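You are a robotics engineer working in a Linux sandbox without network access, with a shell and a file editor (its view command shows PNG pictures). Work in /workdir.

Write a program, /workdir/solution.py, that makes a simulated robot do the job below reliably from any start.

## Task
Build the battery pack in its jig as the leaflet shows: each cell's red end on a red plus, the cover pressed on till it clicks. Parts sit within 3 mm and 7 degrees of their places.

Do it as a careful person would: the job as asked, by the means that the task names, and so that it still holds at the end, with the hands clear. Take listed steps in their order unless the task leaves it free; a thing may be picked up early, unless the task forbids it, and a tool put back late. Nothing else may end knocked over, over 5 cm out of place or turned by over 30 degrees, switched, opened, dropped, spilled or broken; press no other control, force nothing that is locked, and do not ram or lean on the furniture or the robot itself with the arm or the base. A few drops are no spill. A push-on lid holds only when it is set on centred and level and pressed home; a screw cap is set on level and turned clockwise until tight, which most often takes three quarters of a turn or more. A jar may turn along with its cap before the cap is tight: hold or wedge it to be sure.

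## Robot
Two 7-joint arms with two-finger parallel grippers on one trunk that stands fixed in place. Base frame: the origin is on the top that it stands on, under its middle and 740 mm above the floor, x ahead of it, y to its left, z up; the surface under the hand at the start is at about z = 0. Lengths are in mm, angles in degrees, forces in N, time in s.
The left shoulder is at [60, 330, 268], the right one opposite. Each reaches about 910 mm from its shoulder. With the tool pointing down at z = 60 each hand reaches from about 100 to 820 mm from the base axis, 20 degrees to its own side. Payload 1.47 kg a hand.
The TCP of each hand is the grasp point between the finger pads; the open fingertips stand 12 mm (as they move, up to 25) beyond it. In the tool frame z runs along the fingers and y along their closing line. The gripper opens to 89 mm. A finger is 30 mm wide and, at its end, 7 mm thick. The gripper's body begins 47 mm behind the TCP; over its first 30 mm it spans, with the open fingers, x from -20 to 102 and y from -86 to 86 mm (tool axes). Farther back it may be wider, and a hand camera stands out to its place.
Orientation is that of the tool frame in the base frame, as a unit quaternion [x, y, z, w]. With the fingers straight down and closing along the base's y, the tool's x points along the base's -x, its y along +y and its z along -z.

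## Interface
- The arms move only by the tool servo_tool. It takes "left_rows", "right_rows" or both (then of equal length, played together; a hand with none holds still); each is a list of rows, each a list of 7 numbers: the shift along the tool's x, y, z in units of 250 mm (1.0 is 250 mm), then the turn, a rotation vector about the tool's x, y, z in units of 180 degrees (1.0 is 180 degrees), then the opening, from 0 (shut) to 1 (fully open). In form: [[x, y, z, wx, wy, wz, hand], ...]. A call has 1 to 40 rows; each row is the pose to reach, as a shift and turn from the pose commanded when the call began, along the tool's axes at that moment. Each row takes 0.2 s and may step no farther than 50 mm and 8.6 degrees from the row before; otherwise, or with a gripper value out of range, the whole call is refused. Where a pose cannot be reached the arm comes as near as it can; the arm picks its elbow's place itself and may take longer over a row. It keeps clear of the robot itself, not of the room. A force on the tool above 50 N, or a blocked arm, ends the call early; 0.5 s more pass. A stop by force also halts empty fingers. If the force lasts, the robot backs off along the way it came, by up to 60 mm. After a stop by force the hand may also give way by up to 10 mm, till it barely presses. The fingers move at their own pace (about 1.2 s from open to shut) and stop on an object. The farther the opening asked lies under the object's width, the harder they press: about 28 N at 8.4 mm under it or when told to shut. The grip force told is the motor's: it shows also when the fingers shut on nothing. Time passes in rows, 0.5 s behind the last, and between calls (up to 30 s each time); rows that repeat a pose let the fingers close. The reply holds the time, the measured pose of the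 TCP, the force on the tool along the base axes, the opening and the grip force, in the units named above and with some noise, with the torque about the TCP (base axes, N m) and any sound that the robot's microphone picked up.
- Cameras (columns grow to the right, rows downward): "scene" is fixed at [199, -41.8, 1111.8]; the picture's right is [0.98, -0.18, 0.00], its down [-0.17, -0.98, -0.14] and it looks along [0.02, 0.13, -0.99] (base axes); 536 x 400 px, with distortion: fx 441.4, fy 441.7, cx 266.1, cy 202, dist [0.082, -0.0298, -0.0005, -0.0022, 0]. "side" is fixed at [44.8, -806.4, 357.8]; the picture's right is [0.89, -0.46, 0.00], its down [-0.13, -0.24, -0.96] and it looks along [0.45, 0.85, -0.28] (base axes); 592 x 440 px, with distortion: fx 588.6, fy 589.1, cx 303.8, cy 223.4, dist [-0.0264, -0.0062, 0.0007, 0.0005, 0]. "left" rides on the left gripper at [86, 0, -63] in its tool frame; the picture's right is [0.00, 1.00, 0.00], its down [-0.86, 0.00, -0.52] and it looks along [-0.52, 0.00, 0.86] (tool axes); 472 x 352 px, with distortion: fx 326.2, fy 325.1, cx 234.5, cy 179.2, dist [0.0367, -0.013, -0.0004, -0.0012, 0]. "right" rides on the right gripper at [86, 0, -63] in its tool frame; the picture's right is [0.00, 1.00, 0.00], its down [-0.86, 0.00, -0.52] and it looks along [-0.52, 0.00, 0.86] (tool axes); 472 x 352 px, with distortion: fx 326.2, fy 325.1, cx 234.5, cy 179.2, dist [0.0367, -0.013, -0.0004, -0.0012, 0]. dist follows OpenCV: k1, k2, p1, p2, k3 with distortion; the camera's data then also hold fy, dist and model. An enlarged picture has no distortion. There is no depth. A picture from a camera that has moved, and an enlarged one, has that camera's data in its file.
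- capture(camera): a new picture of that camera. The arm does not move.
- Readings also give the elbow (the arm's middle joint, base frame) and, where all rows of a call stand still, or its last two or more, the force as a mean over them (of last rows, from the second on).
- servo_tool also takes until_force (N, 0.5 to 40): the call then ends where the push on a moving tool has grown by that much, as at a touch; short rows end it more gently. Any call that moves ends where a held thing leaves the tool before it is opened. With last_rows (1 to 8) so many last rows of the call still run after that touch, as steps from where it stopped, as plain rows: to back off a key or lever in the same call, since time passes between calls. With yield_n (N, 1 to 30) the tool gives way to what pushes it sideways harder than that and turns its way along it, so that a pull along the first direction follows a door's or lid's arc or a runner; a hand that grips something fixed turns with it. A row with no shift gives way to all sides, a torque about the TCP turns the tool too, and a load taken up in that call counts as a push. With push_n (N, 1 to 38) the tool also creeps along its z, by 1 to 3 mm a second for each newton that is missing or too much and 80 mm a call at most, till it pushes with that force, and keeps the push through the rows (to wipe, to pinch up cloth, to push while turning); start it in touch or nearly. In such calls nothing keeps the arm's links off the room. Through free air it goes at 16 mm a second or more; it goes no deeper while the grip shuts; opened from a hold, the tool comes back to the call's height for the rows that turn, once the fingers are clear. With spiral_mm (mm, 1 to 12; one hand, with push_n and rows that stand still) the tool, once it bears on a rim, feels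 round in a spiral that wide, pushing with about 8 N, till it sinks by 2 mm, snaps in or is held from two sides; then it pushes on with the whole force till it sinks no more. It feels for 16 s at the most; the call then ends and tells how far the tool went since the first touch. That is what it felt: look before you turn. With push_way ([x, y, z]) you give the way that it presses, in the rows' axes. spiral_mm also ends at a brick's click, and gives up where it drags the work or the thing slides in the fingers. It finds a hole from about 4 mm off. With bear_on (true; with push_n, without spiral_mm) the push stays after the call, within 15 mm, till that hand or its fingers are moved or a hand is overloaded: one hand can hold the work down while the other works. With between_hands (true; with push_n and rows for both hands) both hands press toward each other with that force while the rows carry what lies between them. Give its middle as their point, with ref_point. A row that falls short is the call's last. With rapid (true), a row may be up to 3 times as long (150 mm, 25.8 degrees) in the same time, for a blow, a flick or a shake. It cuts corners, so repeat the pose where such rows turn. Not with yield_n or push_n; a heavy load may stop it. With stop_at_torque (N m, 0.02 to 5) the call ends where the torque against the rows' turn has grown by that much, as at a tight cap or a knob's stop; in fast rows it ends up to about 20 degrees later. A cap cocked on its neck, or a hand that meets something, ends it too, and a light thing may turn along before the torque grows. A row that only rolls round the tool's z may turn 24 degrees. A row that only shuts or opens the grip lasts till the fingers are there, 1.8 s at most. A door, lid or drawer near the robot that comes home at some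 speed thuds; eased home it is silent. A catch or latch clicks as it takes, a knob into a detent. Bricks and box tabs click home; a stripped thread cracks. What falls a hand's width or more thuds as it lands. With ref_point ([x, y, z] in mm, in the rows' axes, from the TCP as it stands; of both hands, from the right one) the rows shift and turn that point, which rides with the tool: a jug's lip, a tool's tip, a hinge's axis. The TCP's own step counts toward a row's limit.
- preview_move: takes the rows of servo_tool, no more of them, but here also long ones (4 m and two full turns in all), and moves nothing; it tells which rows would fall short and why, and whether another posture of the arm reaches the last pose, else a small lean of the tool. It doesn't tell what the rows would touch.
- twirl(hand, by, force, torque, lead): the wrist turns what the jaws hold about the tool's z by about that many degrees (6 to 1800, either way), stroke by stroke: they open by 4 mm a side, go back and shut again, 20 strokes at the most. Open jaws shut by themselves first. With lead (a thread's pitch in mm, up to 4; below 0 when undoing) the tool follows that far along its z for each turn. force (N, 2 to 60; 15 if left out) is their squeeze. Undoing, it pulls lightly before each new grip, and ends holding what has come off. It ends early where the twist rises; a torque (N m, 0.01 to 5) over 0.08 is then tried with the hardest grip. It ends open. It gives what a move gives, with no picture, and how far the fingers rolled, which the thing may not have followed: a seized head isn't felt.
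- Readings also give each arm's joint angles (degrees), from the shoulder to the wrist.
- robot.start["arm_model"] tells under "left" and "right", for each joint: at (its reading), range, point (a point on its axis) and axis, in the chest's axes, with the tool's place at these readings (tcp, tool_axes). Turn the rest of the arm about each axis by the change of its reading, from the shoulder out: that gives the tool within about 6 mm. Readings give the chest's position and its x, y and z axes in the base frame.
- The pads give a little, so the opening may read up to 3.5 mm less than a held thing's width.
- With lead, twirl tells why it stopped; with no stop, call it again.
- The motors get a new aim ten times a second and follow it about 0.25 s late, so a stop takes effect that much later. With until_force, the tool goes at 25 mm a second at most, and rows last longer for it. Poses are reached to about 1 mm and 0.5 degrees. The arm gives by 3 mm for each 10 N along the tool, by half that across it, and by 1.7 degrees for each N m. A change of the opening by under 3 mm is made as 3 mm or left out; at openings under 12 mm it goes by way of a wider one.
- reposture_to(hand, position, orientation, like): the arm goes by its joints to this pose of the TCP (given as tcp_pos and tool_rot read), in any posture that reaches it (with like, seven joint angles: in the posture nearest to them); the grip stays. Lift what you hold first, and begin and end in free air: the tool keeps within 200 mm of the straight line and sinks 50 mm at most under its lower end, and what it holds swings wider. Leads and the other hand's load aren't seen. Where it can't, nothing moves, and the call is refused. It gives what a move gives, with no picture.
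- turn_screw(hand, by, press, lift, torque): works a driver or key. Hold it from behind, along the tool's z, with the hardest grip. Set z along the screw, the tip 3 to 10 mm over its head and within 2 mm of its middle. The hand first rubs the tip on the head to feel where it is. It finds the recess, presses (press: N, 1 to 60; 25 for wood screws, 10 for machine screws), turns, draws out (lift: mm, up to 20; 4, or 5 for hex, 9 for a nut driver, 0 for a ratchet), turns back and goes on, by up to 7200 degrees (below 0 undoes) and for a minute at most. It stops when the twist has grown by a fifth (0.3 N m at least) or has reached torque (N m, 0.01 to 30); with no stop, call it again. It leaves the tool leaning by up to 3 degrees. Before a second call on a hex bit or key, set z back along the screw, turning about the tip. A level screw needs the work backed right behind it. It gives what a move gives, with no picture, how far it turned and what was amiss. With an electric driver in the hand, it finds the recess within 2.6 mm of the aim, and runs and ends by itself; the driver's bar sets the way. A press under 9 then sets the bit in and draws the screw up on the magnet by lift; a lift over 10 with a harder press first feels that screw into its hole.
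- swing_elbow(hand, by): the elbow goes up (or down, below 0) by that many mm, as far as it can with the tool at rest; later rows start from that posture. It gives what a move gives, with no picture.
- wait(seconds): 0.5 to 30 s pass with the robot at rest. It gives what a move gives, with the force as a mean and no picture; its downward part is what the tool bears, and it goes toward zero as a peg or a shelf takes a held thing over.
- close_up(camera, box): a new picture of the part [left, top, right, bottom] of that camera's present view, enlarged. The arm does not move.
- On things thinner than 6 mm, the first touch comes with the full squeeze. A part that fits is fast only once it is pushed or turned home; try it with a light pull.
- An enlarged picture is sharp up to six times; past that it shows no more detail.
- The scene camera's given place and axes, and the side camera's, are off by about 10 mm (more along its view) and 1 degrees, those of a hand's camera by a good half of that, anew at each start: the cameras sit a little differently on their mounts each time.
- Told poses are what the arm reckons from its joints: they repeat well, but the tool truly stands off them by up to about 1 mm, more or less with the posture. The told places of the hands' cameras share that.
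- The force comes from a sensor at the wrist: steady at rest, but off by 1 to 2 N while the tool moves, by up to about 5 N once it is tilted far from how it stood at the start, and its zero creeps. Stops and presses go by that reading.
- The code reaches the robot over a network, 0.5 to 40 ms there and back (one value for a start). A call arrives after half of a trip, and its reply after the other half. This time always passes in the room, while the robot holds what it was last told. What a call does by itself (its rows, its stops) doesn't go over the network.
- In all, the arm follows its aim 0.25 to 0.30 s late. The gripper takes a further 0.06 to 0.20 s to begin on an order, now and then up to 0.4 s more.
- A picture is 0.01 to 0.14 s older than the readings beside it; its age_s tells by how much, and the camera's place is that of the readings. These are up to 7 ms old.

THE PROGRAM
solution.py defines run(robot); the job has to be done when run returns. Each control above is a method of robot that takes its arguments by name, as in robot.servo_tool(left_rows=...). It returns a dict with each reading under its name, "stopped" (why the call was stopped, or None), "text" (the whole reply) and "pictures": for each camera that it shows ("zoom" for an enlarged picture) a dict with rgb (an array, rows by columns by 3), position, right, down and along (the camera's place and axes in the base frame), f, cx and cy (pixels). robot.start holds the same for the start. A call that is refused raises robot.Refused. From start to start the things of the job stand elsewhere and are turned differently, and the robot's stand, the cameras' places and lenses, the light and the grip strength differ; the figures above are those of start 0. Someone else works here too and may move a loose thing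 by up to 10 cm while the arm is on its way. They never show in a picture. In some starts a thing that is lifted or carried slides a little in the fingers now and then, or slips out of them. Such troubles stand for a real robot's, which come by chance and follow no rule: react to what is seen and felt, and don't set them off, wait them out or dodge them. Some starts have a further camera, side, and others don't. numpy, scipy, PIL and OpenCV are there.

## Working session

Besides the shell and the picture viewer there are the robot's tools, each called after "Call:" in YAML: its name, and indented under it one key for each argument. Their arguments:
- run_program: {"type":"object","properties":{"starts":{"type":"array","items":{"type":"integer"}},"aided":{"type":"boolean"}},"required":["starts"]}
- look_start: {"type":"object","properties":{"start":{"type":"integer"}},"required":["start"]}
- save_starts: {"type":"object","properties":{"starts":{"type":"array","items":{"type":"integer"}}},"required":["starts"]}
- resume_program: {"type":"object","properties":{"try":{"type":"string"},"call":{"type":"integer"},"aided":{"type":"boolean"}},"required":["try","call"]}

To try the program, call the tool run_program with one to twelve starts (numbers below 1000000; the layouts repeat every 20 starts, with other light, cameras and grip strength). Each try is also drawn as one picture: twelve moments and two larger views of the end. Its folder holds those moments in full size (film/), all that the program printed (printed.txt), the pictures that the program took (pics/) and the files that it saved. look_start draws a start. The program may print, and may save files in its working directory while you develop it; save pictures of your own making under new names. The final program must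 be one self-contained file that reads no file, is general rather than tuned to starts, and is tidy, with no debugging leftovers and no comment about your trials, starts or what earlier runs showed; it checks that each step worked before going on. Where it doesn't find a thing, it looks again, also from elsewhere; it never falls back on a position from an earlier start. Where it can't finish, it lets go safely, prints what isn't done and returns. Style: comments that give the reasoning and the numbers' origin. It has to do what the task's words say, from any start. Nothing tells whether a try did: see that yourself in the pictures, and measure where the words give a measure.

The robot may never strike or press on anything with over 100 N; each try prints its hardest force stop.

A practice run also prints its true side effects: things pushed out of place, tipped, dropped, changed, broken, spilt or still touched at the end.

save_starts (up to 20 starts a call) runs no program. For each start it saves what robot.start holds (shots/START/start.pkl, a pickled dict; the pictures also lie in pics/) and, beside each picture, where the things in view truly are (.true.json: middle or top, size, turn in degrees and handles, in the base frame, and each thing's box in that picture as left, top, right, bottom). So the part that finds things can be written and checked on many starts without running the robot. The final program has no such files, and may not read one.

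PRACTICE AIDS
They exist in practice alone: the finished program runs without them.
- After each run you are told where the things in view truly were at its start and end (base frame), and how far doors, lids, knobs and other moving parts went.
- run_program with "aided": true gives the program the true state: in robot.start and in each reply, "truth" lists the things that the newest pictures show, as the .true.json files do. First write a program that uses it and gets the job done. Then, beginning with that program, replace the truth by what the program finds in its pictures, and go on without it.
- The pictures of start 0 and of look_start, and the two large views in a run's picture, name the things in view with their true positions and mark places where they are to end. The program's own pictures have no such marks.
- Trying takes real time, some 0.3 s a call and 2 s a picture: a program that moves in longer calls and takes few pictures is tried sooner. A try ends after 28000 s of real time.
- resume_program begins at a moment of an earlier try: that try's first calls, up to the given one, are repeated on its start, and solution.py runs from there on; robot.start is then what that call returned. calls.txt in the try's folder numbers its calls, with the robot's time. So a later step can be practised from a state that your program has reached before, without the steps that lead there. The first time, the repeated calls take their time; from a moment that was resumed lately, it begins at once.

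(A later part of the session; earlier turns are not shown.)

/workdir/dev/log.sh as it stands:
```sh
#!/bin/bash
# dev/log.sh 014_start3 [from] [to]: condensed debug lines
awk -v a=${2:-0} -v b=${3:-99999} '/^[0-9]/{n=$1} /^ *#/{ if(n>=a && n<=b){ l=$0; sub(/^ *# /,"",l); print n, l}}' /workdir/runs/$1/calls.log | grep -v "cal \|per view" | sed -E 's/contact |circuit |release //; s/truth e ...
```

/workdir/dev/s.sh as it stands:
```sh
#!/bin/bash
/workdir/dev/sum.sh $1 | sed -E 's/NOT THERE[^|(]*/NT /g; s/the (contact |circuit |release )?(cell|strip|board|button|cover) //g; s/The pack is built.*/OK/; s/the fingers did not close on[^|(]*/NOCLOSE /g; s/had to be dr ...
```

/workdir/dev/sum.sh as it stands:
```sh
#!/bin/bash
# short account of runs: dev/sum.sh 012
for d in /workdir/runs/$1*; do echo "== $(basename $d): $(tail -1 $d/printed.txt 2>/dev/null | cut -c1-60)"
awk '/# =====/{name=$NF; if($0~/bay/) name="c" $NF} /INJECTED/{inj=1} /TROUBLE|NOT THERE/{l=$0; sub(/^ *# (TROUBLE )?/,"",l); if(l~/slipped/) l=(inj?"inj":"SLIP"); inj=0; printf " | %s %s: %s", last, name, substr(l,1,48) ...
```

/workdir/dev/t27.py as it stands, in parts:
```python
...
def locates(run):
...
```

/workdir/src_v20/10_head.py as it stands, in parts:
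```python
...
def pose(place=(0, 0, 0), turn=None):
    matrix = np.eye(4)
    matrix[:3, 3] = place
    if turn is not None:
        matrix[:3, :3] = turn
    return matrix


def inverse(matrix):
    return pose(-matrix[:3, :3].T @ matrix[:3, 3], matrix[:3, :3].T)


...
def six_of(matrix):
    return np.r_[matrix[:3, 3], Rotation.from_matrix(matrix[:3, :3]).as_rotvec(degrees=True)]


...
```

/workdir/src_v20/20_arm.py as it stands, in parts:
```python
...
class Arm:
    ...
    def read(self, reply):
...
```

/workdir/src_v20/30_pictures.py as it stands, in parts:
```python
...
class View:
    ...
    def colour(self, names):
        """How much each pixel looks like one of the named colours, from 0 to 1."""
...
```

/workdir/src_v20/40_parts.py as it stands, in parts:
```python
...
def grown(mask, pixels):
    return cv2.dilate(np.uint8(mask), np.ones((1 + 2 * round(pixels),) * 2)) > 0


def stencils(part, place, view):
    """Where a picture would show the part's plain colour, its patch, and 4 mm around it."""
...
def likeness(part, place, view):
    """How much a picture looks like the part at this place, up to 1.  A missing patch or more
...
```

Call:
run_program:
  starts: [100,101,102,103,104,105,106,107,108,109]
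  aided: false

```text
start 100: the program ran to its end; ended at 1064 s after 767 calls; force stops 0; side effects: none; picture: runs/021_start100/film.png
truly, at the start (base frame, mm): battery cell middle [242.0, 366.0, 15.0], turned -81.0 degrees; battery cell middle [248.0, 334.0, 15.0], turned -81.0 degrees; battery cell middle [253.0, 301.0, 15.0], turned -81.0 degrees; battery cell middle [258.0, 268.0, 15.0], turned -81.0 degrees; battery cell middle [263.0, 236.0, 15.0], turned -81.0 degrees; contact strip middle [342.0, 280.0, 20.0], turned -81.0 degrees; contact strip middle [382.0, 286.0, 20.0], turned -81.0 degrees; circuit board middle [372.0, -216.0, 7.0], turned -4.0 degrees; release button middle [158.0, -62.0, 23.0], turned 113.0 degrees; battery cover middle [142.0, -195.0, 21.0], turned -148.0 degrees; short breaker point middle [399.0, -558.0, 84.0], turned -81.0 degrees; locking roller middle [406.0, -603.0, 34.0], turned -81.0 degrees; locking roller middle [413.0, -645.0, 34.0], turned -81.0 degrees; battery leaflet middle [530.0, 93.0, 133.0], turned -88.0 degrees
truly, at the end (base frame, mm): battery cell middle [264.0, 43.0, 19.0], turned 99.0 degrees; battery cell middle [256.0, 88.0, 19.0], turned 99.0 degrees; battery cell middle [267.0, 21.0, 19.0], turned -81.0 degrees; battery cell middle [260.0, 66.0, 19.0], turned -81.0 degrees; battery cell middle [253.0, 110.0, 19.0], turned -81.0 degrees; contact strip middle [296.0, 71.0, 26.0], turned -81.0 degrees; contact strip middle [224.0, 60.0, 26.0], turned -81.0 degrees; circuit board middle [261.0, 65.0, 37.0], turned -81.0 degrees; release button middle [250.0, 135.0, 33.0], turned 99.0 degrees; battery cover middle [259.0, 74.0, 39.0], turned -81.0 degrees; battery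 lower shell middle [259.0, 74.0, 22.0], turned -81.0 degrees; battery leaflet middle [530.0, 93.0, 133.0], turned -88.0 degrees
The pack is built and its cover has clicked.

start 101: the program ran to its end; ended at 717 s after 532 calls; force stops 0; side effects: none; picture: runs/021_start101/film.png
truly, at the start (base frame, mm): battery cell middle [242.0, 216.0, 15.0], turned -81.0 degrees; battery cell middle [248.0, 184.0, 15.0], turned -81.0 degrees; battery cell middle [253.0, 151.0, 15.0], turned -81.0 degrees; battery cell middle [258.0, 118.0, 15.0], turned -81.0 degrees; battery cell middle [264.0, 86.0, 15.0], turned -81.0 degrees; contact strip middle [342.0, 130.0, 20.0], turned -81.0 degrees; contact strip middle [382.0, 136.0, 20.0], turned -81.0 degrees; circuit board middle [498.0, -396.0, 7.0], turned -78.0 degrees; release button middle [375.0, -18.0, 23.0], turned -162.0 degrees; battery cover middle [206.0, -315.0, 21.0], turned 105.0 degrees; battery leaflet middle [542.0, -24.0, 133.0], turned -91.0 degrees; battery lower shell middle [258.0, -76.0, 22.0], turned -81.0 degrees
truly, at the end (base frame, mm): battery cell middle [263.0, -107.0, 19.0], turned 98.0 degrees; battery cell middle [256.0, -62.0, 19.0], turned 99.0 degrees; battery cell middle [267.0, -129.0, 19.0], turned -81.0 degrees; battery cell middle [260.0, -84.0, 19.0], turned -81.0 degrees; battery cell middle [253.0, -41.0, 19.0], turned -81.0 degrees; contact strip middle [296.0, -79.0, 26.0], turned -81.0 degrees; contact strip middle [224.0, -91.0, 26.0], turned -81.0 degrees; circuit board middle [260.0, -84.0, 37.0], turned -81.0 degrees; release button middle [249.0, -16.0, 33.0], turned -81.0 degrees; battery cover middle [259.0, -76.0, 39.0], turned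 -81.0 degrees; battery lower shell middle [259.0, -76.0, 22.0], turned -81.0 degrees; battery leaflet middle [542.0, -24.0, 133.0], turned -91.0 degrees
The pack is built and its cover has clicked.

start 102: the program ran to its end; ended at 1106 s after 771 calls; force stops 0; side effects: none; picture: runs/021_start102/film.png
truly, at the start (base frame, mm): battery cell middle [242.0, 216.0, 15.0], turned -81.0 degrees; battery cell middle [248.0, 184.0, 15.0], turned -81.0 degrees; battery cell middle [253.0, 151.0, 15.0], turned -81.0 degrees; battery cell middle [258.0, 118.0, 15.0], turned -81.0 degrees; battery cell middle [263.0, 86.0, 15.0], turned -81.0 degrees; contact strip middle [342.0, 130.0, 20.0], turned -81.0 degrees; contact strip middle [382.0, 136.0, 20.0], turned -81.0 degrees; circuit board middle [485.0, -396.0, 7.0], turned 168.0 degrees; release button middle [404.0, -3.0, 23.0], turned -89.0 degrees; battery cover middle [260.0, -338.0, 21.0], turned -169.0 degrees; battery leaflet middle [568.0, 0.0, 133.0], turned -84.0 degrees; battery lower shell middle [258.0, -76.0, 22.0], turned -81.0 degrees
truly, at the end (base frame, mm): battery cell middle [264.0, -106.0, 19.0], turned 99.0 degrees; battery cell middle [257.0, -63.0, 19.0], turned 99.0 degrees; battery cell middle [267.0, -128.0, 19.0], turned -81.0 degrees; battery cell middle [260.0, -84.0, 19.0], turned -81.0 degrees; battery cell middle [253.0, -40.0, 19.0], turned -81.0 degrees; contact strip middle [295.0, -78.0, 26.0], turned -81.0 degrees; contact strip middle [224.0, -90.0, 26.0], turned -81.0 degrees; circuit board middle [261.0, -84.0, 37.0], turned -81.0 degrees; release button middle [249.0, -15.0, 33.0], turned -81.0 degrees; battery cover middle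 [259.0, -76.0, 39.0], turned -81.0 degrees; battery lower shell middle [259.0, -76.0, 22.0], turned -81.0 degrees; battery leaflet middle [568.0, 0.0, 133.0], turned -84.0 degrees
The pack is built and its cover has clicked.

start 103: the program ran to its end; ended at 670 s after 478 calls; force stops 0; side effects: none; picture: runs/021_start103/film.png
truly, at the start (base frame, mm): battery cell middle [292.0, 216.0, 15.0], turned -81.0 degrees; battery cell middle [298.0, 184.0, 15.0], turned -81.0 degrees; battery cell middle [303.0, 151.0, 15.0], turned -81.0 degrees; battery cell middle [308.0, 118.0, 15.0], turned -81.0 degrees; battery cell middle [313.0, 86.0, 15.0], turned -81.0 degrees; contact strip middle [392.0, 130.0, 20.0], turned -81.0 degrees; contact strip middle [432.0, 136.0, 20.0], turned -81.0 degrees; circuit board middle [433.0, -169.0, 7.0], turned -97.0 degrees; release button middle [175.0, -184.0, 23.0], turned 78.0 degrees; battery cover middle [233.0, -395.0, 21.0], turned 76.0 degrees; battery lower shell middle [308.0, -76.0, 22.0], turned -81.0 degrees; battery leaflet middle [608.0, 34.0, 133.0], turned -84.0 degrees
truly, at the end (base frame, mm): battery cell middle [314.0, -106.0, 19.0], turned 99.0 degrees; battery cell middle [307.0, -63.0, 19.0], turned 99.0 degrees; battery cell middle [317.0, -128.0, 19.0], turned -81.0 degrees; battery cell middle [310.0, -84.0, 19.0], turned -81.0 degrees; battery cell middle [303.0, -40.0, 19.0], turned -81.0 degrees; contact strip middle [346.0, -79.0, 26.0], turned -81.0 degrees; contact strip middle [274.0, -91.0, 26.0], turned -81.0 degrees; circuit board middle [309.0, -85.0, 37.0], turned -81.0 degrees; release button middle [299.0, -16.0, 33.0], turned 99.0 degrees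; battery cover middle [308.0, -76.0, 39.0], turned -81.0 degrees; battery lower shell middle [308.0, -76.0, 22.0], turned -81.0 degrees; battery leaflet middle [608.0, 34.0, 133.0], turned -84.0 degrees
The pack is built and its cover has clicked.

start 104: the program ran to its end; ended at 980 s after 654 calls; force stops 0; side effects: none; picture: runs/021_start104/film.png
truly, at the start (base frame, mm): battery cell middle [292.0, 216.0, 15.0], turned -81.0 degrees; battery cell middle [298.0, 184.0, 15.0], turned -81.0 degrees; battery cell middle [303.0, 151.0, 15.0], turned -81.0 degrees; battery cell middle [308.0, 118.0, 15.0], turned -81.0 degrees; battery cell middle [313.0, 86.0, 15.0], turned -81.0 degrees; contact strip middle [392.0, 130.0, 20.0], turned -81.0 degrees; contact strip middle [432.0, 136.0, 20.0], turned -81.0 degrees; circuit board middle [409.0, -392.0, 7.0], turned -93.0 degrees; release button middle [406.0, -11.0, 23.0], turned -78.0 degrees; battery cover middle [239.0, -409.0, 21.0], turned 117.0 degrees; battery leaflet middle [598.0, 9.0, 133.0], turned -85.0 degrees; battery lower shell middle [308.0, -76.0, 22.0], turned -81.0 degrees
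truly, at the end (base frame, mm): battery cell middle [313.0, -107.0, 19.0], turned -81.0 degrees; battery cell middle [317.0, -129.0, 19.0], turned -80.0 degrees; battery cell middle [306.0, -63.0, 19.0], turned 100.0 degrees; battery cell middle [310.0, -84.0, 19.0], turned -81.0 degrees; battery cell middle [303.0, -41.0, 19.0], turned -81.0 degrees; contact strip middle [346.0, -79.0, 26.0], turned 99.0 degrees; contact strip middle [274.0, -91.0, 26.0], turned -81.0 degrees; circuit board middle [310.0, -85.0, 37.0], turned -81.0 degrees; release button middle [299.0, -16.0, 33.0], turned -81.0 degrees; battery cover middle [308.0, -76.0, 39.0], turned -81.0 degrees; battery lower shell middle [308.0, -76.0, 22.0], turned -81.0 degrees; battery leaflet middle [598.0, 9.0, 133.0], turned -85.0 degrees
The pack is built and its cover has clicked.

start 105: the program ran to its end; ended at 670 s after 492 calls; force stops 0; side effects: none; picture: runs/021_start105/film.png
truly, at the start (base frame, mm): battery cell middle [243.0, 316.0, 15.0], turned -81.0 degrees; battery cell middle [248.0, 284.0, 15.0], turned -81.0 degrees; battery cell middle [253.0, 251.0, 15.0], turned -81.0 degrees; battery cell middle [258.0, 218.0, 15.0], turned -81.0 degrees; battery cell middle [263.0, 186.0, 15.0], turned -81.0 degrees; contact strip middle [342.0, 230.0, 20.0], turned -81.0 degrees; contact strip middle [382.0, 236.0, 20.0], turned -81.0 degrees; circuit board middle [463.0, -228.0, 7.0], turned 178.0 degrees; release button middle [250.0, 135.0, 23.0], turned -31.0 degrees; battery cover middle [164.0, -143.0, 21.0], turned -20.0 degrees; battery leaflet middle [552.0, 141.0, 133.0], turned -79.0 degrees; battery lower shell middle [258.0, 24.0,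 22.0], turned -81.0 degrees
truly, at the end (base frame, mm): battery cell middle [263.0, -6.0, 19.0], turned 99.0 degrees; battery cell middle [256.0, 38.0, 19.0], turned 99.0 degrees; battery cell middle [266.0, -29.0, 19.0], turned -81.0 degrees; battery cell middle [260.0, 15.0, 19.0], turned -81.0 degrees; battery cell middle [252.0, 60.0, 19.0], turned -81.0 degrees; contact strip middle [296.0, 21.0, 26.0], turned -81.0 degrees; contact strip middle [224.0, 10.0, 26.0], turned -81.0 degrees; circuit board middle [260.0, 16.0, 37.0], turned -80.0 degrees; release button middle [249.0, 85.0, 33.0], turned -81.0 degrees; battery cover middle [258.0, 24.0, 39.0], turned -81.0 degrees; battery lower shell middle [258.0, 24.0, 22.0], turned -81.0 degrees; battery leaflet middle [552.0, 141.0, 133.0], turned -79.0 degrees
The pack is built and its cover has clicked.

start 106: the program ran to its end; ended at 640 s after 482 calls; force stops 0; side effects: none; picture: runs/021_start106/film.png
truly, at the start (base frame, mm): battery cell middle [292.0, 216.0, 15.0], turned -81.0 degrees; battery cell middle [298.0, 184.0, 15.0], turned -81.0 degrees; battery cell middle [303.0, 151.0, 15.0], turned -81.0 degrees; battery cell middle [308.0, 118.0, 15.0], turned -81.0 degrees; battery cell middle [313.0, 86.0, 15.0], turned -81.0 degrees; contact strip middle [392.0, 130.0, 20.0], turned -81.0 degrees; contact strip middle [432.0, 136.0, 20.0], turned -81.0 degrees; circuit board middle [486.0, -454.0, 7.0], turned 5.0 degrees; release button middle [206.0, -27.0, 23.0], turned -23.0 degrees; battery cover middle [324.0, -285.0, 21.0], turned 114.0 degrees; battery leaflet middle [618.0, -7.0, 133.0], turned -85.0 degrees; battery lower shell middle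 [308.0, -76.0, 22.0], turned -81.0 degrees
truly, at the end (base frame, mm): battery cell middle [313.0, -107.0, 19.0], turned 99.0 degrees; battery cell middle [306.0, -63.0, 19.0], turned 99.0 degrees; battery cell middle [316.0, -129.0, 19.0], turned -80.0 degrees; battery cell middle [310.0, -85.0, 19.0], turned -81.0 degrees; battery cell middle [303.0, -41.0, 19.0], turned -81.0 degrees; contact strip middle [346.0, -79.0, 26.0], turned -81.0 degrees; contact strip middle [274.0, -91.0, 26.0], turned -81.0 degrees; circuit board middle [309.0, -85.0, 37.0], turned -80.0 degrees; release button middle [299.0, -16.0, 33.0], turned -81.0 degrees; battery cover middle [308.0, -76.0, 39.0], turned -81.0 degrees; battery lower shell middle [308.0, -76.0, 22.0], turned -81.0 degrees; battery leaflet middle [618.0, -7.0, 133.0], turned -85.0 degrees
The pack is built and its cover has clicked.

start 107: the program ran to its end; ended at 702 s after 528 calls; force stops 0; side effects: none; picture: runs/021_start107/film.png
truly, at the start (base frame, mm): battery cell middle [292.0, 216.0, 15.0], turned -81.0 degrees; battery cell middle [298.0, 184.0, 15.0], turned -81.0 degrees; battery cell middle [303.0, 151.0, 15.0], turned -81.0 degrees; battery cell middle [308.0, 118.0, 15.0], turned -81.0 degrees; battery cell middle [313.0, 86.0, 15.0], turned -81.0 degrees; contact strip middle [392.0, 130.0, 20.0], turned -81.0 degrees; contact strip middle [432.0, 136.0, 20.0], turned -81.0 degrees; circuit board middle [435.0, -467.0, 7.0], turned -14.0 degrees; release button middle [437.0, -88.0, 23.0], turned -33.0 degrees; battery cover middle [348.0, -306.0, 21.0], turned 114.0 degrees; battery lower shell middle [308.0, -76.0, 22.0], turned -81.0 degrees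; battery leaflet middle [610.0, -64.0, 133.0], turned -80.0 degrees
truly, at the end (base frame, mm): battery cell middle [313.0, -106.0, 19.0], turned 99.0 degrees; battery cell middle [306.0, -63.0, 19.0], turned 99.0 degrees; battery cell middle [317.0, -129.0, 19.0], turned -81.0 degrees; battery cell middle [310.0, -85.0, 19.0], turned -81.0 degrees; battery cell middle [303.0, -40.0, 19.0], turned -81.0 degrees; contact strip middle [346.0, -80.0, 26.0], turned -81.0 degrees; contact strip middle [274.0, -91.0, 26.0], turned -82.0 degrees; circuit board middle [309.0, -85.0, 37.0], turned -81.0 degrees; release button middle [299.0, -16.0, 33.0], turned 99.0 degrees; battery cover middle [308.0, -76.0, 39.0], turned -81.0 degrees; battery lower shell middle [308.0, -76.0, 22.0], turned -81.0 degrees; battery leaflet middle [610.0, -64.0, 133.0], turned -80.0 degrees
The pack is built and its cover has clicked.

start 108: the program ran to its end; ended at 719 s after 517 calls; force stops 0; side effects: none; picture: runs/021_start108/film.png
truly, at the start (base frame, mm): battery cell middle [292.0, 266.0, 15.0], turned -81.0 degrees; battery cell middle [298.0, 234.0, 15.0], turned -81.0 degrees; battery cell middle [303.0, 201.0, 15.0], turned -81.0 degrees; battery cell middle [308.0, 168.0, 15.0], turned -81.0 degrees; battery cell middle [313.0, 136.0, 15.0], turned -81.0 degrees; contact strip middle [392.0, 180.0, 20.0], turned -81.0 degrees; contact strip middle [432.0, 186.0, 20.0], turned -81.0 degrees; circuit board middle [477.0, -381.0, 7.0], turned -92.0 degrees; release button middle [411.0, -180.0, 23.0], turned -107.0 degrees; battery cover middle [290.0, -320.0, 21.0], turned 178.0 degrees; battery leaflet middle [622.0, -7.0, 133.0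], turned -83.0 degrees; battery lower shell middle [308.0, -26.0, 22.0], turned -81.0 degrees
truly, at the end (base frame, mm): battery cell middle [314.0, -57.0, 19.0], turned 98.0 degrees; battery cell middle [306.0, -13.0, 19.0], turned 100.0 degrees; battery cell middle [316.0, -79.0, 19.0], turned -80.0 degrees; battery cell middle [309.0, -34.0, 19.0], turned -81.0 degrees; battery cell middle [303.0, 10.0, 19.0], turned -81.0 degrees; contact strip middle [346.0, -29.0, 26.0], turned -81.0 degrees; contact strip middle [274.0, -41.0, 26.0], turned -81.0 degrees; circuit board middle [310.0, -34.0, 37.0], turned -81.0 degrees; release button middle [299.0, 34.0, 33.0], turned -81.0 degrees; battery cover middle [308.0, -26.0, 39.0], turned -81.0 degrees; battery lower shell middle [308.0, -26.0, 22.0], turned -81.0 degrees; battery leaflet middle [622.0, -7.0, 133.0], turned -83.0 degrees
The pack is built and its cover has clicked.

start 109: the program ran to its end; ended at 670 s after 482 calls; force stops 0; side effects: none; picture: runs/021_start109/film.png
truly, at the start (base frame, mm): battery cell middle [292.0, 216.0, 15.0], turned -81.0 degrees; battery cell middle [298.0, 184.0, 15.0], turned -81.0 degrees; battery cell middle [303.0, 151.0, 15.0], turned -81.0 degrees; battery cell middle [308.0, 118.0, 15.0], turned -81.0 degrees; battery cell middle [313.0, 86.0, 15.0], turned -81.0 degrees; contact strip middle [392.0, 130.0, 20.0], turned -81.0 degrees; contact strip middle [432.0, 136.0, 20.0], turned -81.0 degrees; circuit board middle [435.0, -143.0, 7.0], turned 86.0 degrees; release button middle [184.0, -24.0, 23.0], turned 29.0 degrees; battery cover middle [296.0, -314.0, 21.0], turned 159.0 degrees; battery lower shell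 middle [308.0, -76.0, 22.0], turned -81.0 degrees; battery leaflet middle [616.0, -31.0, 133.0], turned -80.0 degrees
truly, at the end (base frame, mm): battery cell middle [313.0, -106.0, 19.0], turned 99.0 degrees; battery cell middle [306.0, -62.0, 19.0], turned 99.0 degrees; battery cell middle [317.0, -128.0, 19.0], turned -81.0 degrees; battery cell middle [310.0, -84.0, 19.0], turned -81.0 degrees; battery cell middle [303.0, -41.0, 19.0], turned -82.0 degrees; contact strip middle [345.0, -79.0, 26.0], turned -81.0 degrees; contact strip middle [274.0, -90.0, 26.0], turned -81.0 degrees; circuit board middle [310.0, -84.0, 37.0], turned -81.0 degrees; release button middle [299.0, -15.0, 33.0], turned 99.0 degrees; battery cover middle [309.0, -76.0, 39.0], turned -81.0 degrees; battery lower shell middle [309.0, -76.0, 22.0], turned -81.0 degrees; battery leaflet middle [616.0, -31.0, 133.0], turned -80.0 degrees
The pack is built and its cover has clicked.
```

```bash
cd /workdir && dev/s.sh 021; W=130 dev/log.sh 021_start104 0 400 | grep -n "=====\|TROUBLE\|SEAT\|grip" | head -60; cat dev/mont.py
```

```text
== 021_start100: OK
 (433 g1 w46.4 30) (447 g1 w46.4 30) | 658 cover: Trouble('no place was found to put dow (690 g1 w46.4 30)
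  extra: cover 48 button 1
== 021_start101: OK
 (443 g1 w46.4 30) (457 g1 w46.4 30)
  extra:
== 021_start102: OK
 | 296 strip: Trouble('is not where it was e (325 PRESS) (377 PRESS) (429 PRESS) (533 PRESS) (549 g1 w2.4 14) | 604 board: Trouble('is not where it was e
  extra: strip 6
== 021_start103: OK

  extra: c5 2
== 021_start104: OK
 | 152 c5: SLIP | 196 c5: SLIP | 270 c2: NT | 313 c4: Trouble('no loose cell was seen') | 358 c4: SLIP (429 g1 w26 15)
  extra: c1 1 c5 2
== 021_start105: OK
 (351 PRESS)
  extra: strip 3
== 021_start106: OK

  extra:
== 021_start107: OK

  extra: strip 6 c1 7 button 7
== 021_start108: OK
 (338 PRESS)
  extra:
== 021_start109: OK

  extra:
1:1 ===== the cell in bay 1
5:52 grip 0 65 0 0.0 0.00
12:87 SEAT [-0.1 0.66 -0.52 -0.1 0. -0.65]
13:87 ===== the cell in bay 3
15:97 grip 0 65 0 0.0 0.00
21:129 SEAT [-0.88 -0.64 -0.56 -0.99 0. -0.55]
22:129 ===== the cell in bay 5
24:139 grip 0 65 0 0.0 0.00
27:152 TROUBLE Trouble('it slipped out of the fingers')
28:152 ===== the cell in bay 5
31:184 grip 0 65 0 0.0 0.00
34:196 TROUBLE Trouble('it slipped out of the fingers')
35:196 ===== the cell in bay 5
38:225 grip 0 65 0 0.0 0.00
46:263 SEAT [-0.23 -1.18 -0.61 -0.99 -0.01 0.84]
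47:263 ===== the cell in bay 2
51:280 grip 0 65 0 0.0 0.00
57:313 SEAT [0.42 -0.19 -0.85 0.32 0. 0.64]
58:313 ===== the cell in bay 4
59:313 TROUBLE Trouble('no loose cell was seen')
62:345 grip 0 65 0 0.0 0.00
65:358 TROUBLE Trouble('it slipped out of the fingers')
66:358 ===== the cell in bay 4
69:387 grip 0 65 0 0.0 0.05
import sys,glob
from PIL import Image
def last(): return sorted(glob.glob('/workdir/runs/*'))[-1]
def mont(files,cols,out='/workdir/pics/m.png',scale=1,gamma=1):
    ims=[Image.open(f).convert('RGB') for f in files]
    w=max(i.width for i in ims);h=max(i.height for i in ims)
    W=Image.new('RGB',(w*cols,h*((len(ims)+cols-1)//cols)))
    for k,i in enumerate(ims): W.paste(i,(w*(k%cols),h*(k//cols)))
    if gamma!=1: W=W.point(lambda v:255*(v/255)**gamma)
    if scale!=1: W=W.resize((int(W.width*scale),int(W.height*scale)),Image.LANCZOS)
    W.save(out)
if __name__=='__main__':
    d=sys.argv[1]; d=last() if d=='-' else glob.glob(f'/workdir/runs/{d}*')[0]
    cols=int(sys.argv[2]); scale=float(sys.argv[3]); g=float(sys.argv[4])
    fs=[]
    for n in sys.argv[5:]: fs+=sorted(glob.glob(f'{d}/{n}.png'))
    mont(fs,cols,scale=scale,gamma=g); print([f.split('/')[-1] for f in fs])
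```

```bash
cd /workdir && python3 dev/mont.py 021_start104 3 1 0.8 'fit026*locate*' 'fit031*locate*' 'fit04[12]*locate*'; W=150 dev/log.sh 021_start102 250 620; echo; W=150 dev/log.sh 021_start100 420 770
```

```text
['fit0263_028_locate.png', 'fit0263_029_locate.png', 'fit0313_037_locate.png', 'fit0313_038_locate.png', 'fit0419_048_locate.png', 'fit0419_049_locate.png', 'fit0426_050_locate.png', 'fit0426_051_locate.png']
254 locate cell 0.74 
254 SEAT [0.3 1.14 -0.97 -0.05 -0. 0.04]
254 ===== the far strip
261 locate strip 0.73 
264 grip 0 2.4 0 0.0 0.00
267 near strip 0.93 [0.23 -0.3 0. -0. 0. -0.13] 
274 hand strip 0.98 [0.05 -0.08 -0. -0.69 0. -0.08] 
282 hand strip 0.89 [0.41 0.09 -0. 0.02 0. 0.] 
285 lowered (0, 0) [-0.63 -0.04 0.03] 0 [0.7 -0.3 1.4]
296 locate strip 0.27 
296 TROUBLE Trouble('the strip is not where it was expected')
296 ===== the far strip
318 loose [board 0.68 [484, -397, 6] 168 0] [strip 0.58 [381, 136, 20] 99 0] [cover 0.57 [261, -338, 21] -169 0] [strip 0.56 [296, -84, 27] 98 0] [but
325 locate strip 0.29 
325 PRESS
338 locate strip 0.29 
341 grip 0 2.4 0 1.58 7.96
344 near strip 0.81 [0.32 -0.51 0.04 0.01 0.02 0.18] 
351 hand strip 0.71 [-0.02 0.83 -0. -0.07 0. 0.3] 
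359 hand strip 0.77 [0.34 0.06 -0. 0.09 0. -0.19] 
362 lowered (0, 0) [0.18 -0.12 12.28] 0 [0.5 -0.4 0.7]
365 lowered (0, 1) [-0.09 1.34 2.28] 0 [0.6 -0.7 0.7]
366 pushed 2.18 [0.3 -0.4 0.9]
377 locate strip 0.65 
377 SEAT [0.56 -0.86 2.94 0.02 0.45 1.17]
377 PRESS
390 locate strip 0.67 
393 grip 0 2.4 0 0.0 0.56
396 near strip 0.7 [0.66 0.32 0.01 0.01 0.01 -0.93] 
403 hand strip 0.94 [0.05 0.64 -0. -0.13 -0. -0.25] 
411 hand strip 0.7 [-1.21 -0.08 -0. 0.15 0. 0.11] 
414 lowered (0, 0) [0.16 0.31 10.8] 0 [0.3 -0.2 1.6]
417 lowered (0, 1) [-0.01 1.15 3.] 0 [0.4 -0.2 1.6]
418 pushed 2.50 [0.1 0. 1.9]
429 locate strip 0.65 
429 SEAT [0.74 -0.64 2.97 -0.3 0.26 1.01]
429 PRESS
442 locate strip 0.65 
445 grip 0 2.4 0 0.0 0.31
448 near strip 0.71 [0.61 0.51 0. 0. 0. -1.01] 
455 hand strip 0.93 [0.05 0.36 0. 0.42 -0. -0.3] 
463 hand strip 0.91 [1.48 -0.19 -0. 0.27 0. 0.15] 
466 lowered (0, 0) [-0.23 -0.08 13.73] 0 [-0.1 -0.2 1.8]
469 lowered (0, 1) [0.56 1.11 14.03] 0 [0.5 -0.4 1.4]
472 lowered (0, -1) [0.19 -1.26 13.83] 0 [0.7 -0.6 2.3]
475 lowered (1, 0) [2.56 -0.33 14.13] 0 [0.3 -0.5 2.2]
478 lowered (-1, 0) [-2.6 -0.32 1.83] 0 [0.5 -0.5 1.7]
479 pushed -0.96 [0.2 -2.2 7.8]
490 locate strip 0.56 
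490 SEAT [0.14 -0.11 -0.99 2.84 0.2 -0.09]
490 ===== the near strip
497 locate strip 0.61 
500 grip 0 2.4 0 0.0 0.16
503 near strip 0.94 [0.21 0.89 -0. -0. 0. 0.02] 
510 hand strip 1.0 [-0.01 0.56 -0. -0.04 0. 0.09] 
518 hand strip 0.72 [-0.95 -0.04 -0. 0.15 0. 0.21] 
521 lowered (0, 0) [-0.11 0.36 6.02] 0 [0.3 -1.3 1.7]
522 pushed -2.87 [-0.4 -1.6 4.7]
533 locate strip 0.33 
533 SEAT [1.03 0.32 -2.97 5.4 -3.55 -0.14]
533 PRESS
546 locate strip 0.29 
549 grip 1 2.4 5.0 4.92 14.10
552 near strip 0.63 [0.44 0.12 -0.05 -0.03 -0.13 -0.52] 
559 hand strip 0.73 [0.03 0.73 -0. -0.14 0. 0.07] 
561 ASIDE
561 spots [(-184, [224.0, -90.0, 10.0], 99, 0), (-170, [342.0, 130.0, 4.0], 99, 0), (-163, [224.0, -90.0, 10.0], -81, 0)]
568 hand strip 0.95 [-0.02 -0.2 -2.49 0.24 2.59 -0.1] 
571 lowered (0, 0) [-0.12 0.02 6.33] 0 [0.9 -0.1 1.4]
572 pushed 5.03 [0.6 -0.2 1.4]
583 locate strip 0.59 
583 ===== the board
590 locate board 0.67 
593 grip 0 34 0 0.0 0.00
596 near board 0.0 [0. 0. 0. 0. 0. 0.] 
604 locate board 0.19 
604 TROUBLE Trouble('the board is not where it was expected')
604 ===== the board

423 locate button 0.7 
423 SEAT [-0.93 -0.15 -1.34 0.37 2.15 0.21]
423 ===== the cover
430 locate cover 0.69 
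433 grip 1 46.4 38.5 2.76 30.00
436 near cover 0.35 [-0.59 -1.12 -0. -0. 0. -0.42] 
444 locate cover 0.75 
447 grip 1 46.4 38.5 2.77 30.00
450 near cover 0.46 [0.86 -0.54 -0.03 0. -0.03 -0.52] 
457 hand cover 0.45 [-1.13 0.15 -0.08 -0.14 0.01 -0.79] 
459 ASIDE
459 spots [(-188, [400.0, -332.0, 0.0], 180, 0), (-176, [360.0, -371.0, 0.0], -135, 0), (-169, [360.0, -371.0, 0.0], -90, 0)]
467 hand cover 0.03 [-1.34 -0.15 -2.79 0.07 -2.74 -0.02] 
470 lowered (0, 0) [0.02 0.27 11.33] 0 [-1.8 -0.4 1.6]
473 lowered (0, 1) [0.17 1.87 11.43] 0 [-1.7 -0.6 1.6]
476 lowered (0, -1) [0.2 -1.17 11.33] 0 [-1.5 -0.4 1.2]
479 lowered (1, 0) [1.83 0.19 10.83] 0 [-1.5 -0.4 1.]
482 lowered (-1, 0) [-1.2 0.26 11.13] 0 [-1.5 -0.4 1.]
485 lowered (1, 1) [1.55 1.65 10.63] 0 [-2. -0.4 1.5]
488 lowered (-1, -1) [-1.6 -1.7 10.53] 0 [-1.8 -0.5 0.9]
491 lowered (1, -1) [1.81 -1.22 10.43] 0 [-1.6 -0.3 0.9]
494 lowered (-1, 1) [-1.14 1.26 10.53] 0 [-1.8 -0.4 0.3]
497 lowered (2, 0) [3.08 -0.2 10.13] 0 [-1.5 -0.3 1.1]
500 lowered (-2, 0) [-2.43 0.15 9.83] 0 [-1.8 -0.4 1.8]
503 lowered (0, 2) [0.17 2.57 9.43] 0 [-2.2 -0.4 0.7]
506 lowered (0, -2) [0.25 -2.8 9.73] 0 [-1.7 -0.2 1.3]
513 hand cover 0.04 [-0.37 -0.23 -1. 0.11 1.63 -0.03] 
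516 lowered (0, 0) [0.71 -0.07 9.73] 0 [-0.6 1.3 0.7]
519 lowered (0, 1) [0.23 1.43 9.13] 0 [-1.2 1.5 1.3]
522 lowered (0, -1) [0.39 -1.43 9.43] 0 [-1.1 1.7 1.2]
525 lowered (1, 0) [1.75 0.78 9.43] 0 [-0.8 1.4 0.9]
528 lowered (-1, 0) [-1.73 -0.09 9.33] 0 [-0.9 1.7 0.8]
531 lowered (1, 1) [1.77 1.59 9.13] 0 [-0.8 1.5 0.9]
534 lowered (-1, -1) [-1.56 -1.64 9.03] 0 [-1.2 1.2 1.]
537 lowered (1, -1) [1.48 -1.6 8.43] 0 [-1. 1.2 -0.3]
540 lowered (-1, 1) [-1.02 1.21 8.63] 0 [-0.7 1.6 0.6]
543 lowered (2, 0) [3.09 -0.33 8.73] 0 [-1. 1.3 1.1]
546 lowered (-2, 0) [-2.59 0.24 8.73] 0 [-0.8 1.6 0.7]
549 lowered (0, 2) [0.22 2.64 8.53] 0 [-0.7 1.2 0.9]
552 lowered (0, -2) [0.38 -2.85 8.63] 0 [-0.2 1.2 0.8]
559 hand cover 0.29 [0.44 0.1 -1.06 -0.05 5.65 0.1] 
562 lowered (0, 0) [0.21 0.23 8.83] 0 [0.7 2. -0.6]
565 lowered (0, 1) [-0.38 1.63 8.73] 0 [0.7 1.9 -0.6]
568 lowered (0, -1) [-0.01 -1.86 8.53] 0 [0.5 1.7 -0.6]
571 lowered (1, 0) [1.86 -0.23 8.43] 0 [0.5 1.9 -0.3]
574 lowered (-1, 0) [-1.06 0.52 8.23] 0 [0.5 1.7 0.]
577 lowered (1, 1) [2.22 2.04 8.33] 0 [0.6 1.6 -0.3]
580 lowered (-1, -1) [-1.76 -1.39 8.13] 0 [0.6 2. -0.5]
583 lowered (1, -1) [1.69 -1.32 7.93] 0 [0.7 2. -0.4]
586 lowered (-1, 1) [-1.41 1.49 8.03] 0 [0.9 2. -0.5]
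589 lowered (2, 0) [3.38 -0.26 7.93] 0 [0.5 1.9 -0.4]
592 lowered (-2, 0) [-3.06 0.63 7.63] 0 [0.5 1.6 -0.3]
595 lowered (0, 2) [0.45 3.02 8.03] 0 [0.9 1.7 -0.7]
598 lowered (0, -2) [0.87 -2.71 7.53] 0 [0.5 1.8 0.]
609 hand cover 0.17 [-1.93 -0.3 -2.56 0.05 0.75 -0.12] 
612 lowered (0, 0) [0.46 0.07 7.83] 0 [-1.7 -3.1 -0.5]
615 lowered (0, 1) [0.11 1.04 7.63] 0 [-1.9 -2.6 0.]
618 lowered (0, -1) [0.44 -2.05 7.63] 0 [-1.4 -2.8 -0.6]
621 lowered (1, 0) [2.12 0.32 7.63] 0 [-1.9 -2.6 -0.1]
624 lowered (-1, 0) [-0.79 -0.14 7.23] 0 [-1.9 -2.6 0.]
627 lowered (1, 1) [2.04 1.14 7.23] 0 [-1.8 -2.7 0.1]
630 lowered (-1, -1) [-0.85 -1.85 7.33] 0 [-1.9 -3. -0.8]
633 lowered (1, -1) [2.28 -1.22 7.33] 0 [-2. -2.9 -0.4]
636 lowered (-1, 1) [-0.64 1.46 7.33] 0 [-1.7 -2.9 -0.7]
639 lowered (2, 0) [3.95 -0.27 6.83] 0 [-2. -2.9 -0.3]
642 lowered (-2, 0) [-2.05 0.16 7.33] 0 [-1.4 -2.7 -1.2]
645 lowered (0, 2) [0.45 2.61 7.13] 0 [-1.7 -2.7 -0.5]
648 lowered (0, -2) [1.09 -3.06 6.93] 0 [-1.9 -2.8 -0.1]
658 TROUBLE Trouble('no place was found to put the cover down')
658 ===== the cover
680 loose [cover 0.57 [145, -191, 21] -149 0]
687 locate cover 0.71 
690 grip 1 46.4 38.5 2.76 30.00
693 near cover 0.92 [0. -0.17 -0.02 0. 0.02 -0.08] 
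700 hand cover 0.67 [0.05 -0.32 0.03 0.18 -0. 0.01] 
702 ASIDE
702 spots [(-159, [360.0, -371.0, 0.0], 90, 0), (-154, [360.0, -371.0, 0.0], -135, 0), (-150, [360.0, -371.0, 0.0], -90, 0)]
710 hand cover 1.0 [-0.18 0.33 1.23 -0.08 -0.13 -0.01] 
713 lowered (0, 0) [-0.01 0.07 -1.11] 0 [-1.4 -2.9 -0.9]
724 locate cover 0.66 
727 grip 0 46.4 0 0.0 0.01
730 near cover 0.62 [0.74 -0.31 -0.01 0. 0. -0.02] 
737 hand cover 0.57 [-2.02 0.48 -0. -0.26 -0.01 -0.08] 
751 hand cover 0.87 [1.29 -0.45 1.84 0.09 0.31 -0.08] 
754 lowered (0, 0) [-0.07 0.04 -0.7] 0 [-0.3 -0.9 -0.7]
766 locate cover 0.67 
766 SEAT [-0.19 0.25 -2.91 0.29 0.14 0.]
```

View /workdir/pics/m.png

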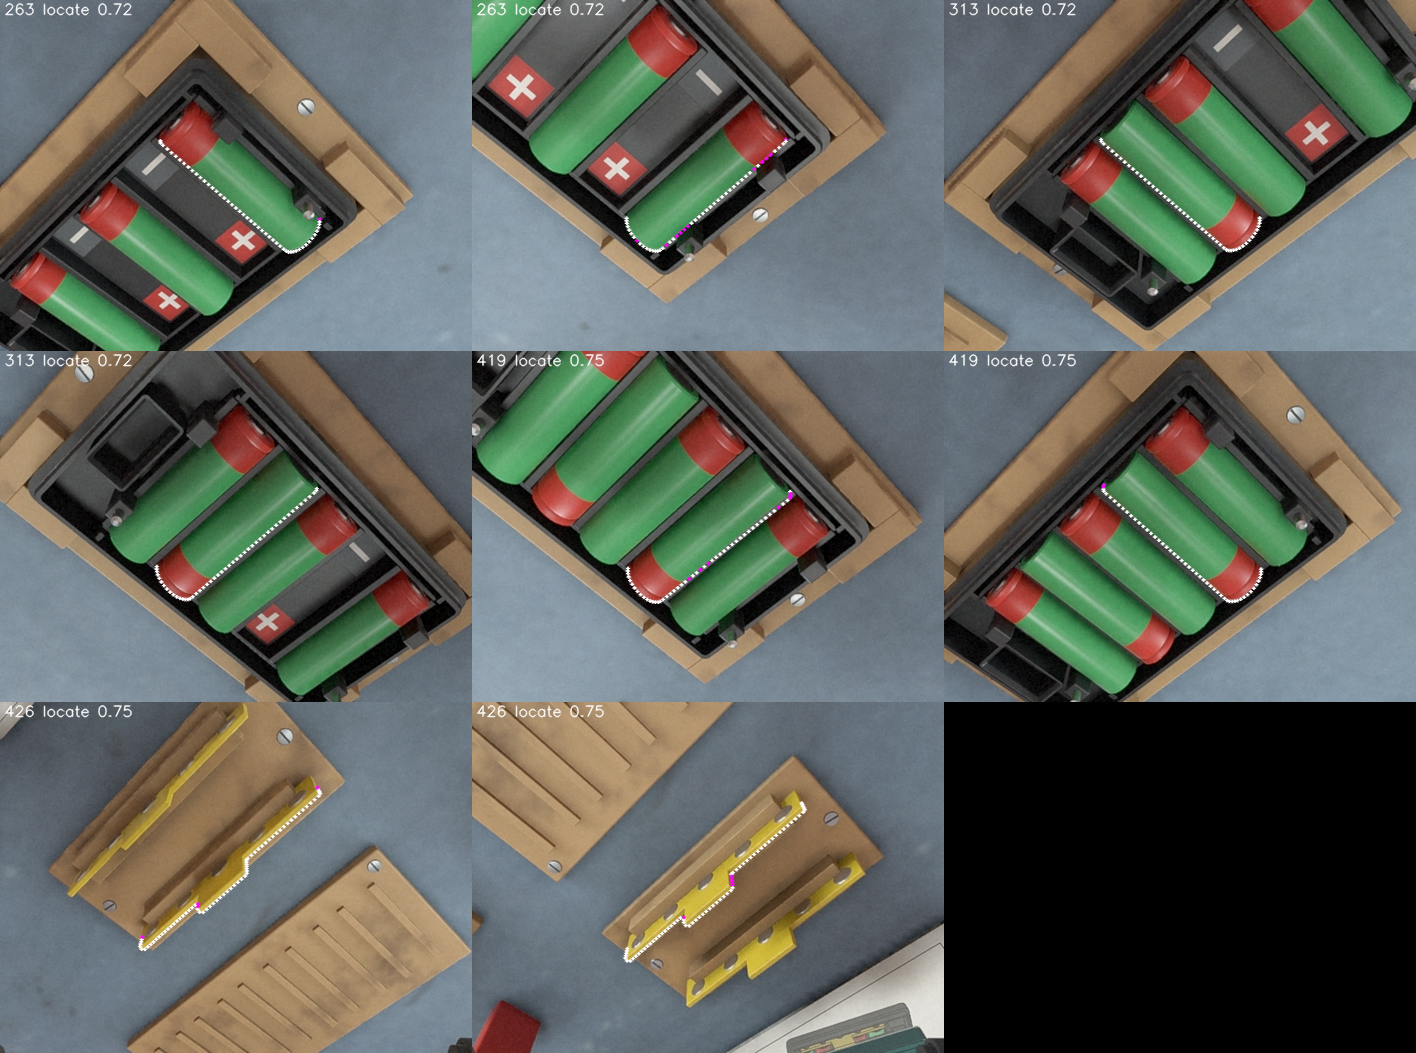

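```bash
cd /workdir && python3 dev/mont.py 021_start102 4 .85 0.9 'fit0296*' 'fit0325*' 'fit0377*' 'fit0490*' 'fit0533*' 'fit0583*'
```

```text
['fit0296_041_locate.png', 'fit0296_042_locate.png', 'fit0325_043_locate.png', 'fit0325_044_locate.png', 'fit0377_050_locate.png', 'fit0377_051_locate.png', 'fit0490_064_locate.png', 'fit0490_065_locate.png', 'fit0533_071_locate.png', 'fit0533_072_locate.png', 'fit0583_078_locate.png', 'fit0583_079_locate.png']
```

View /workdir/pics/m.png

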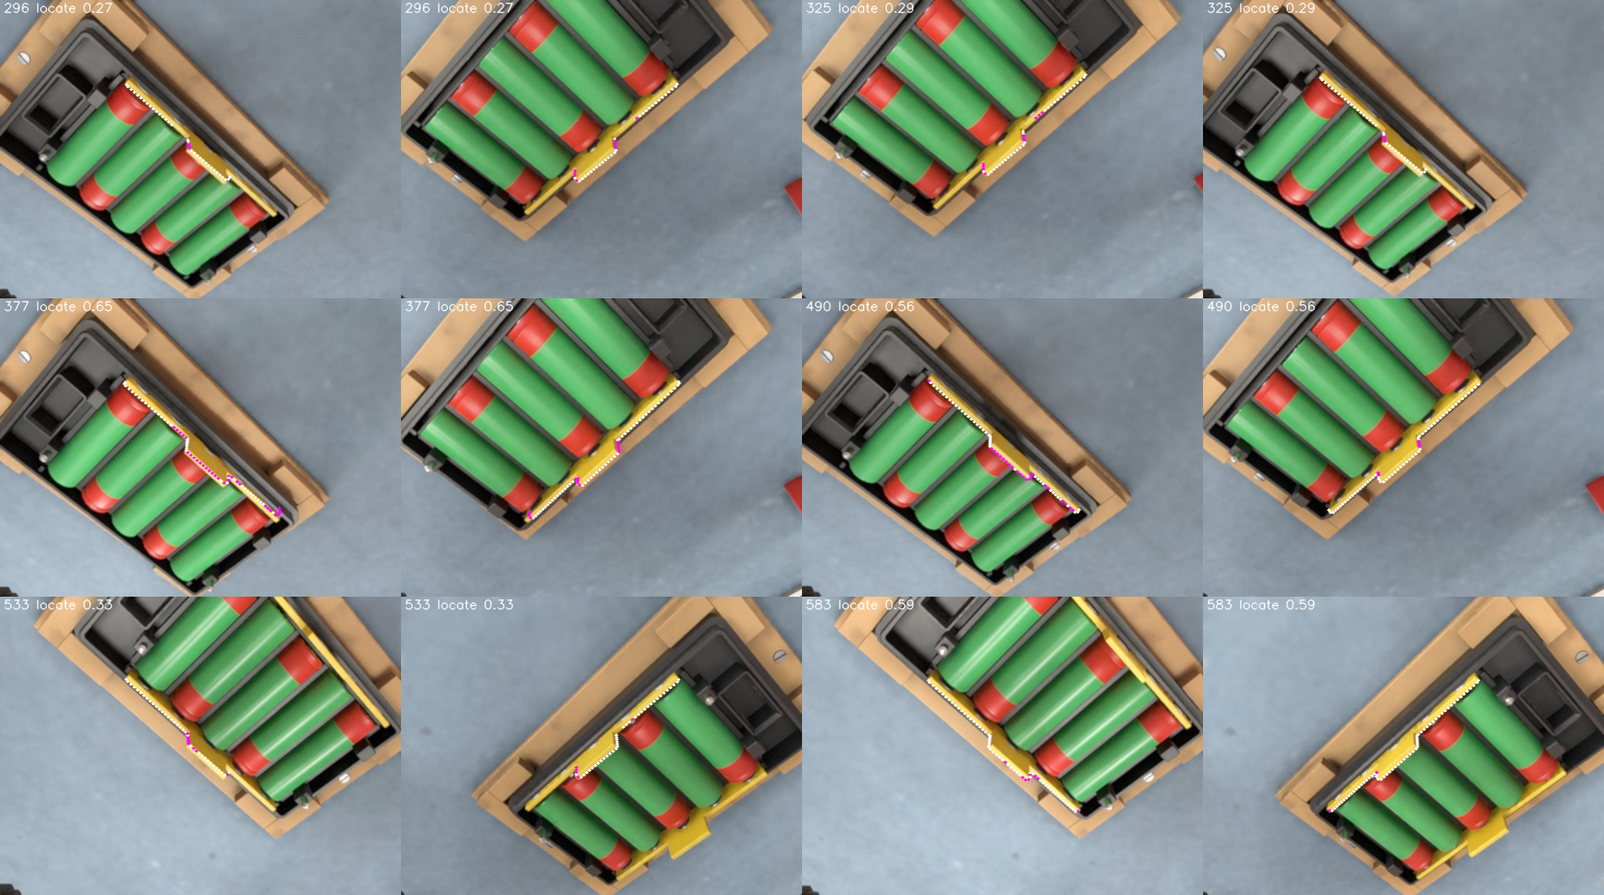

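```bash
cd /workdir && cat dev/t27.py; ls dev
```

```text
# replays locate calls: t27.py run[,run] [max score] [calls]
__name__='x'; exec(open('/workdir/dev/t20.py').read())
P={p.name:p for p in PARTS}
def locates(run):
    log,arm,eye,views,room,shell=prep(run); fits=pickle.load(open(f'/workdir/runs/{run}/fits.pkl','rb'))
    bench=Bench(arm,eye,room); bench.shell=shell
    for n,g in itertools.groupby((f for f in fits if f[1]=='locate'),key=lambda f:f[0]):
        g=list(g); _,_,name,place,_,guess,eye.mount,eye.jig,packed,eye.gains=g[0]; eye.packed=[(P[a],b) for a,b in packed]
        vs=[v for v in views if v.call<=n][-len(g):]
        for v in vs: v.layers={}
        tr=vs[-1].truth or []
        yield n,bench,P[name],vs,guess,place,[t for t in tr if name.split()[-1] in t['name']]
def err(part,place,ts):
    if not ts: return ''
    c=carried(place,part.middle); t=min(ts,key=lambda t:np.linalg.norm(c-t['centre']))
    return f"E {(c-t['centre']).round(1)} yaw {wrap(heading(place)-t['yaw']):.0f} slant {slant(place):.0f}/{t['tilt']}"
if len(sys.argv)>1 and 't27' in sys.argv[0]:
  for run in sys.argv[1].split(','):
    for n,bench,part,vs,guess,old,ts in locates(run):
        if len(sys.argv)>3 and str(n) not in sys.argv[3].split(','): continue
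        t0=time.time(); sc,pl=bench.recognise(part,vs,guess)
        if sc<float(sys.argv[2]): print(run,n,part.name.split()[-1],'%.2f'%sc,carried(pl,part.middle).round(),err(part,pl,ts),'%.0fs'%(time.time()-t0))
build.sh
cal0.py
cal5.npy
e1.py
e2.py
e3.py
e4.py
e5.py
e6.py
e7.py
ev.sh
harness.py
ik0.py
kin.py
last.sh
lib.py
lib0.py
log.sh
mkresume.py
mont.py
only.py
raw.sh
resume.py
s.sh
src_v1
src_v2
sum.sh
t1.py
t2.py
t20.py
t21.py
t22.py
t23.py
t24.py
t25.py
t26.py
t27.py
t28.py
t29.py
t3.py
t30.py
t31.py
t4.py
t5.py
t6.py
t7.py
t8.py
t9.py
tomo.py
tri.py
util.py
views.pkl
```

```bash
cd /workdir && cat dev/t20.py && cat > dev/t32.py <<'E'
__name__='x'; exec(open('/workdir/dev/t27.py').read())
rows=[]
for n,bench,part,vs,guess,old,ts in locates(sys.argv[1]):
    if str(n) not in sys.argv[2].split(','): continue
    print(n,'guess likeness',[round(likeness(part,guess,v),2) for v in vs],'old',[round(likeness(part,old,v),2) for v in vs], six_of(inverse(guess@pose(part.middle))@old@pose(part.middle)).round(1))
    for v in vs:
        c=np.uint8(np.dstack([v.colour(part.colour)]*3)*255)
        st=stencils(part,guess,v)[...,0]
        e=grown(st,1)&~st; c[e]=(0,0,255)
        rows.append(np.hstack([v.rgb[...,::-1],c]))
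        rgb=cv2.GaussianBlur(v.rgb.astype(np.float32),(0,0),.7)*v.eye.gains
        sh=(rgb+5)/(rgb.sum(2,keepdims=True)+15)
        m=st&(v.colour(part.colour)<.5)
        print(' miss',m.sum(),st.sum(),np.percentile(sh[m],(25,50,75),axis=0).round(3).tolist(),np.median(rgb[m],axis=0), 'gains',v.eye.gains)
cv2.imwrite('/workdir/pics/m.png',cv2.resize(np.vstack(rows),None,fx=1.5,fy=1.5))
E
python3 dev/t32.py 021_start102 296
```

```text
exec(open('/workdir/dev/lib.py').read())
import time
from util import truth
PARTS=[CELL,STRIP,BOARD,BUTTON,COVER]
def prep(run):
    log,arm,eye,views=load(run)
    room=Room(arm,[arm.kinematics.shoulder,np.array([60,330,268.])])
    shell=[s for v in views[:5] if (s:=find_shell(v)) is not None][0]
    n=[i for i,v in enumerate(views) if i>=5 and v.call<40 and find_shell(v) is not None]; shell,sc=calibrate(eye,[views[i] for i in n[:4]],shell); shell,sc=calibrate(eye,[views[i] for i in n],shell)
    eye.leaflets=room.map_ground(views[:5])
    return log,arm,eye,views,room,shell
if __name__=='__main__':
  for run in sys.argv[1:]:
    log,arm,eye,views,room,shell=prep(run)
    T=truth(int(run.split('start')[1])%20); t0=time.time()
    for part in PARTS:
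        good={};bad=[]
        for v in views[:5]:
            for sc,pl in sightings(part,v):
                c=carried(pl,part.middle)
                ts=[t for t in T if t['name'].endswith(part.name.split()[-1])]
                t=min(ts,key=lambda t:np.linalg.norm(c-t['centre'])); e=np.linalg.norm(c-t['centre'])
                dy=wrap(heading(pl)-t['yaw']); dy=(dy+90)%180-90 if part in(STRIP,BUTTON) else dy
                if e<8 and abs(dy)<15 and slant(pl)<5: good.setdefault(tuple(t['centre']),[]).append(f'{sc:.2f}/{e:.0f}')
                elif sc>.4: bad.append((round(sc,2),'shell' if np.linalg.norm(c[:2]-shell[:2,3])<80 else int(e),int(slant(pl)),int(dy)))
        print(run,part.name,[' '.join(g) for g in good.values()],'BAD',str(sorted(bad,key=lambda b:-b[0])[:4]).replace('np.float64',''))
    print('time',round(time.time()-t0,1))
296 guess likeness [np.float64(0.62), np.float64(0.66)] old [np.float64(0.5), np.float64(0.8)] [ 0.   1.3 -3.9  6.8 -4.1 -0.5]
 miss 924 2603 [[0.393, 0.367, 0.216], [0.401, 0.373, 0.227], [0.411, 0.376, 0.237]] [216.52 200.77 117.35] gains [0.95 0.99 1.07]
 miss 512 2615 [[0.41, 0.342, 0.211], [0.421, 0.35, 0.226], [0.434, 0.359, 0.243]] [97.37 83.5  51.79] gains [0.95 0.99 1.07]
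```

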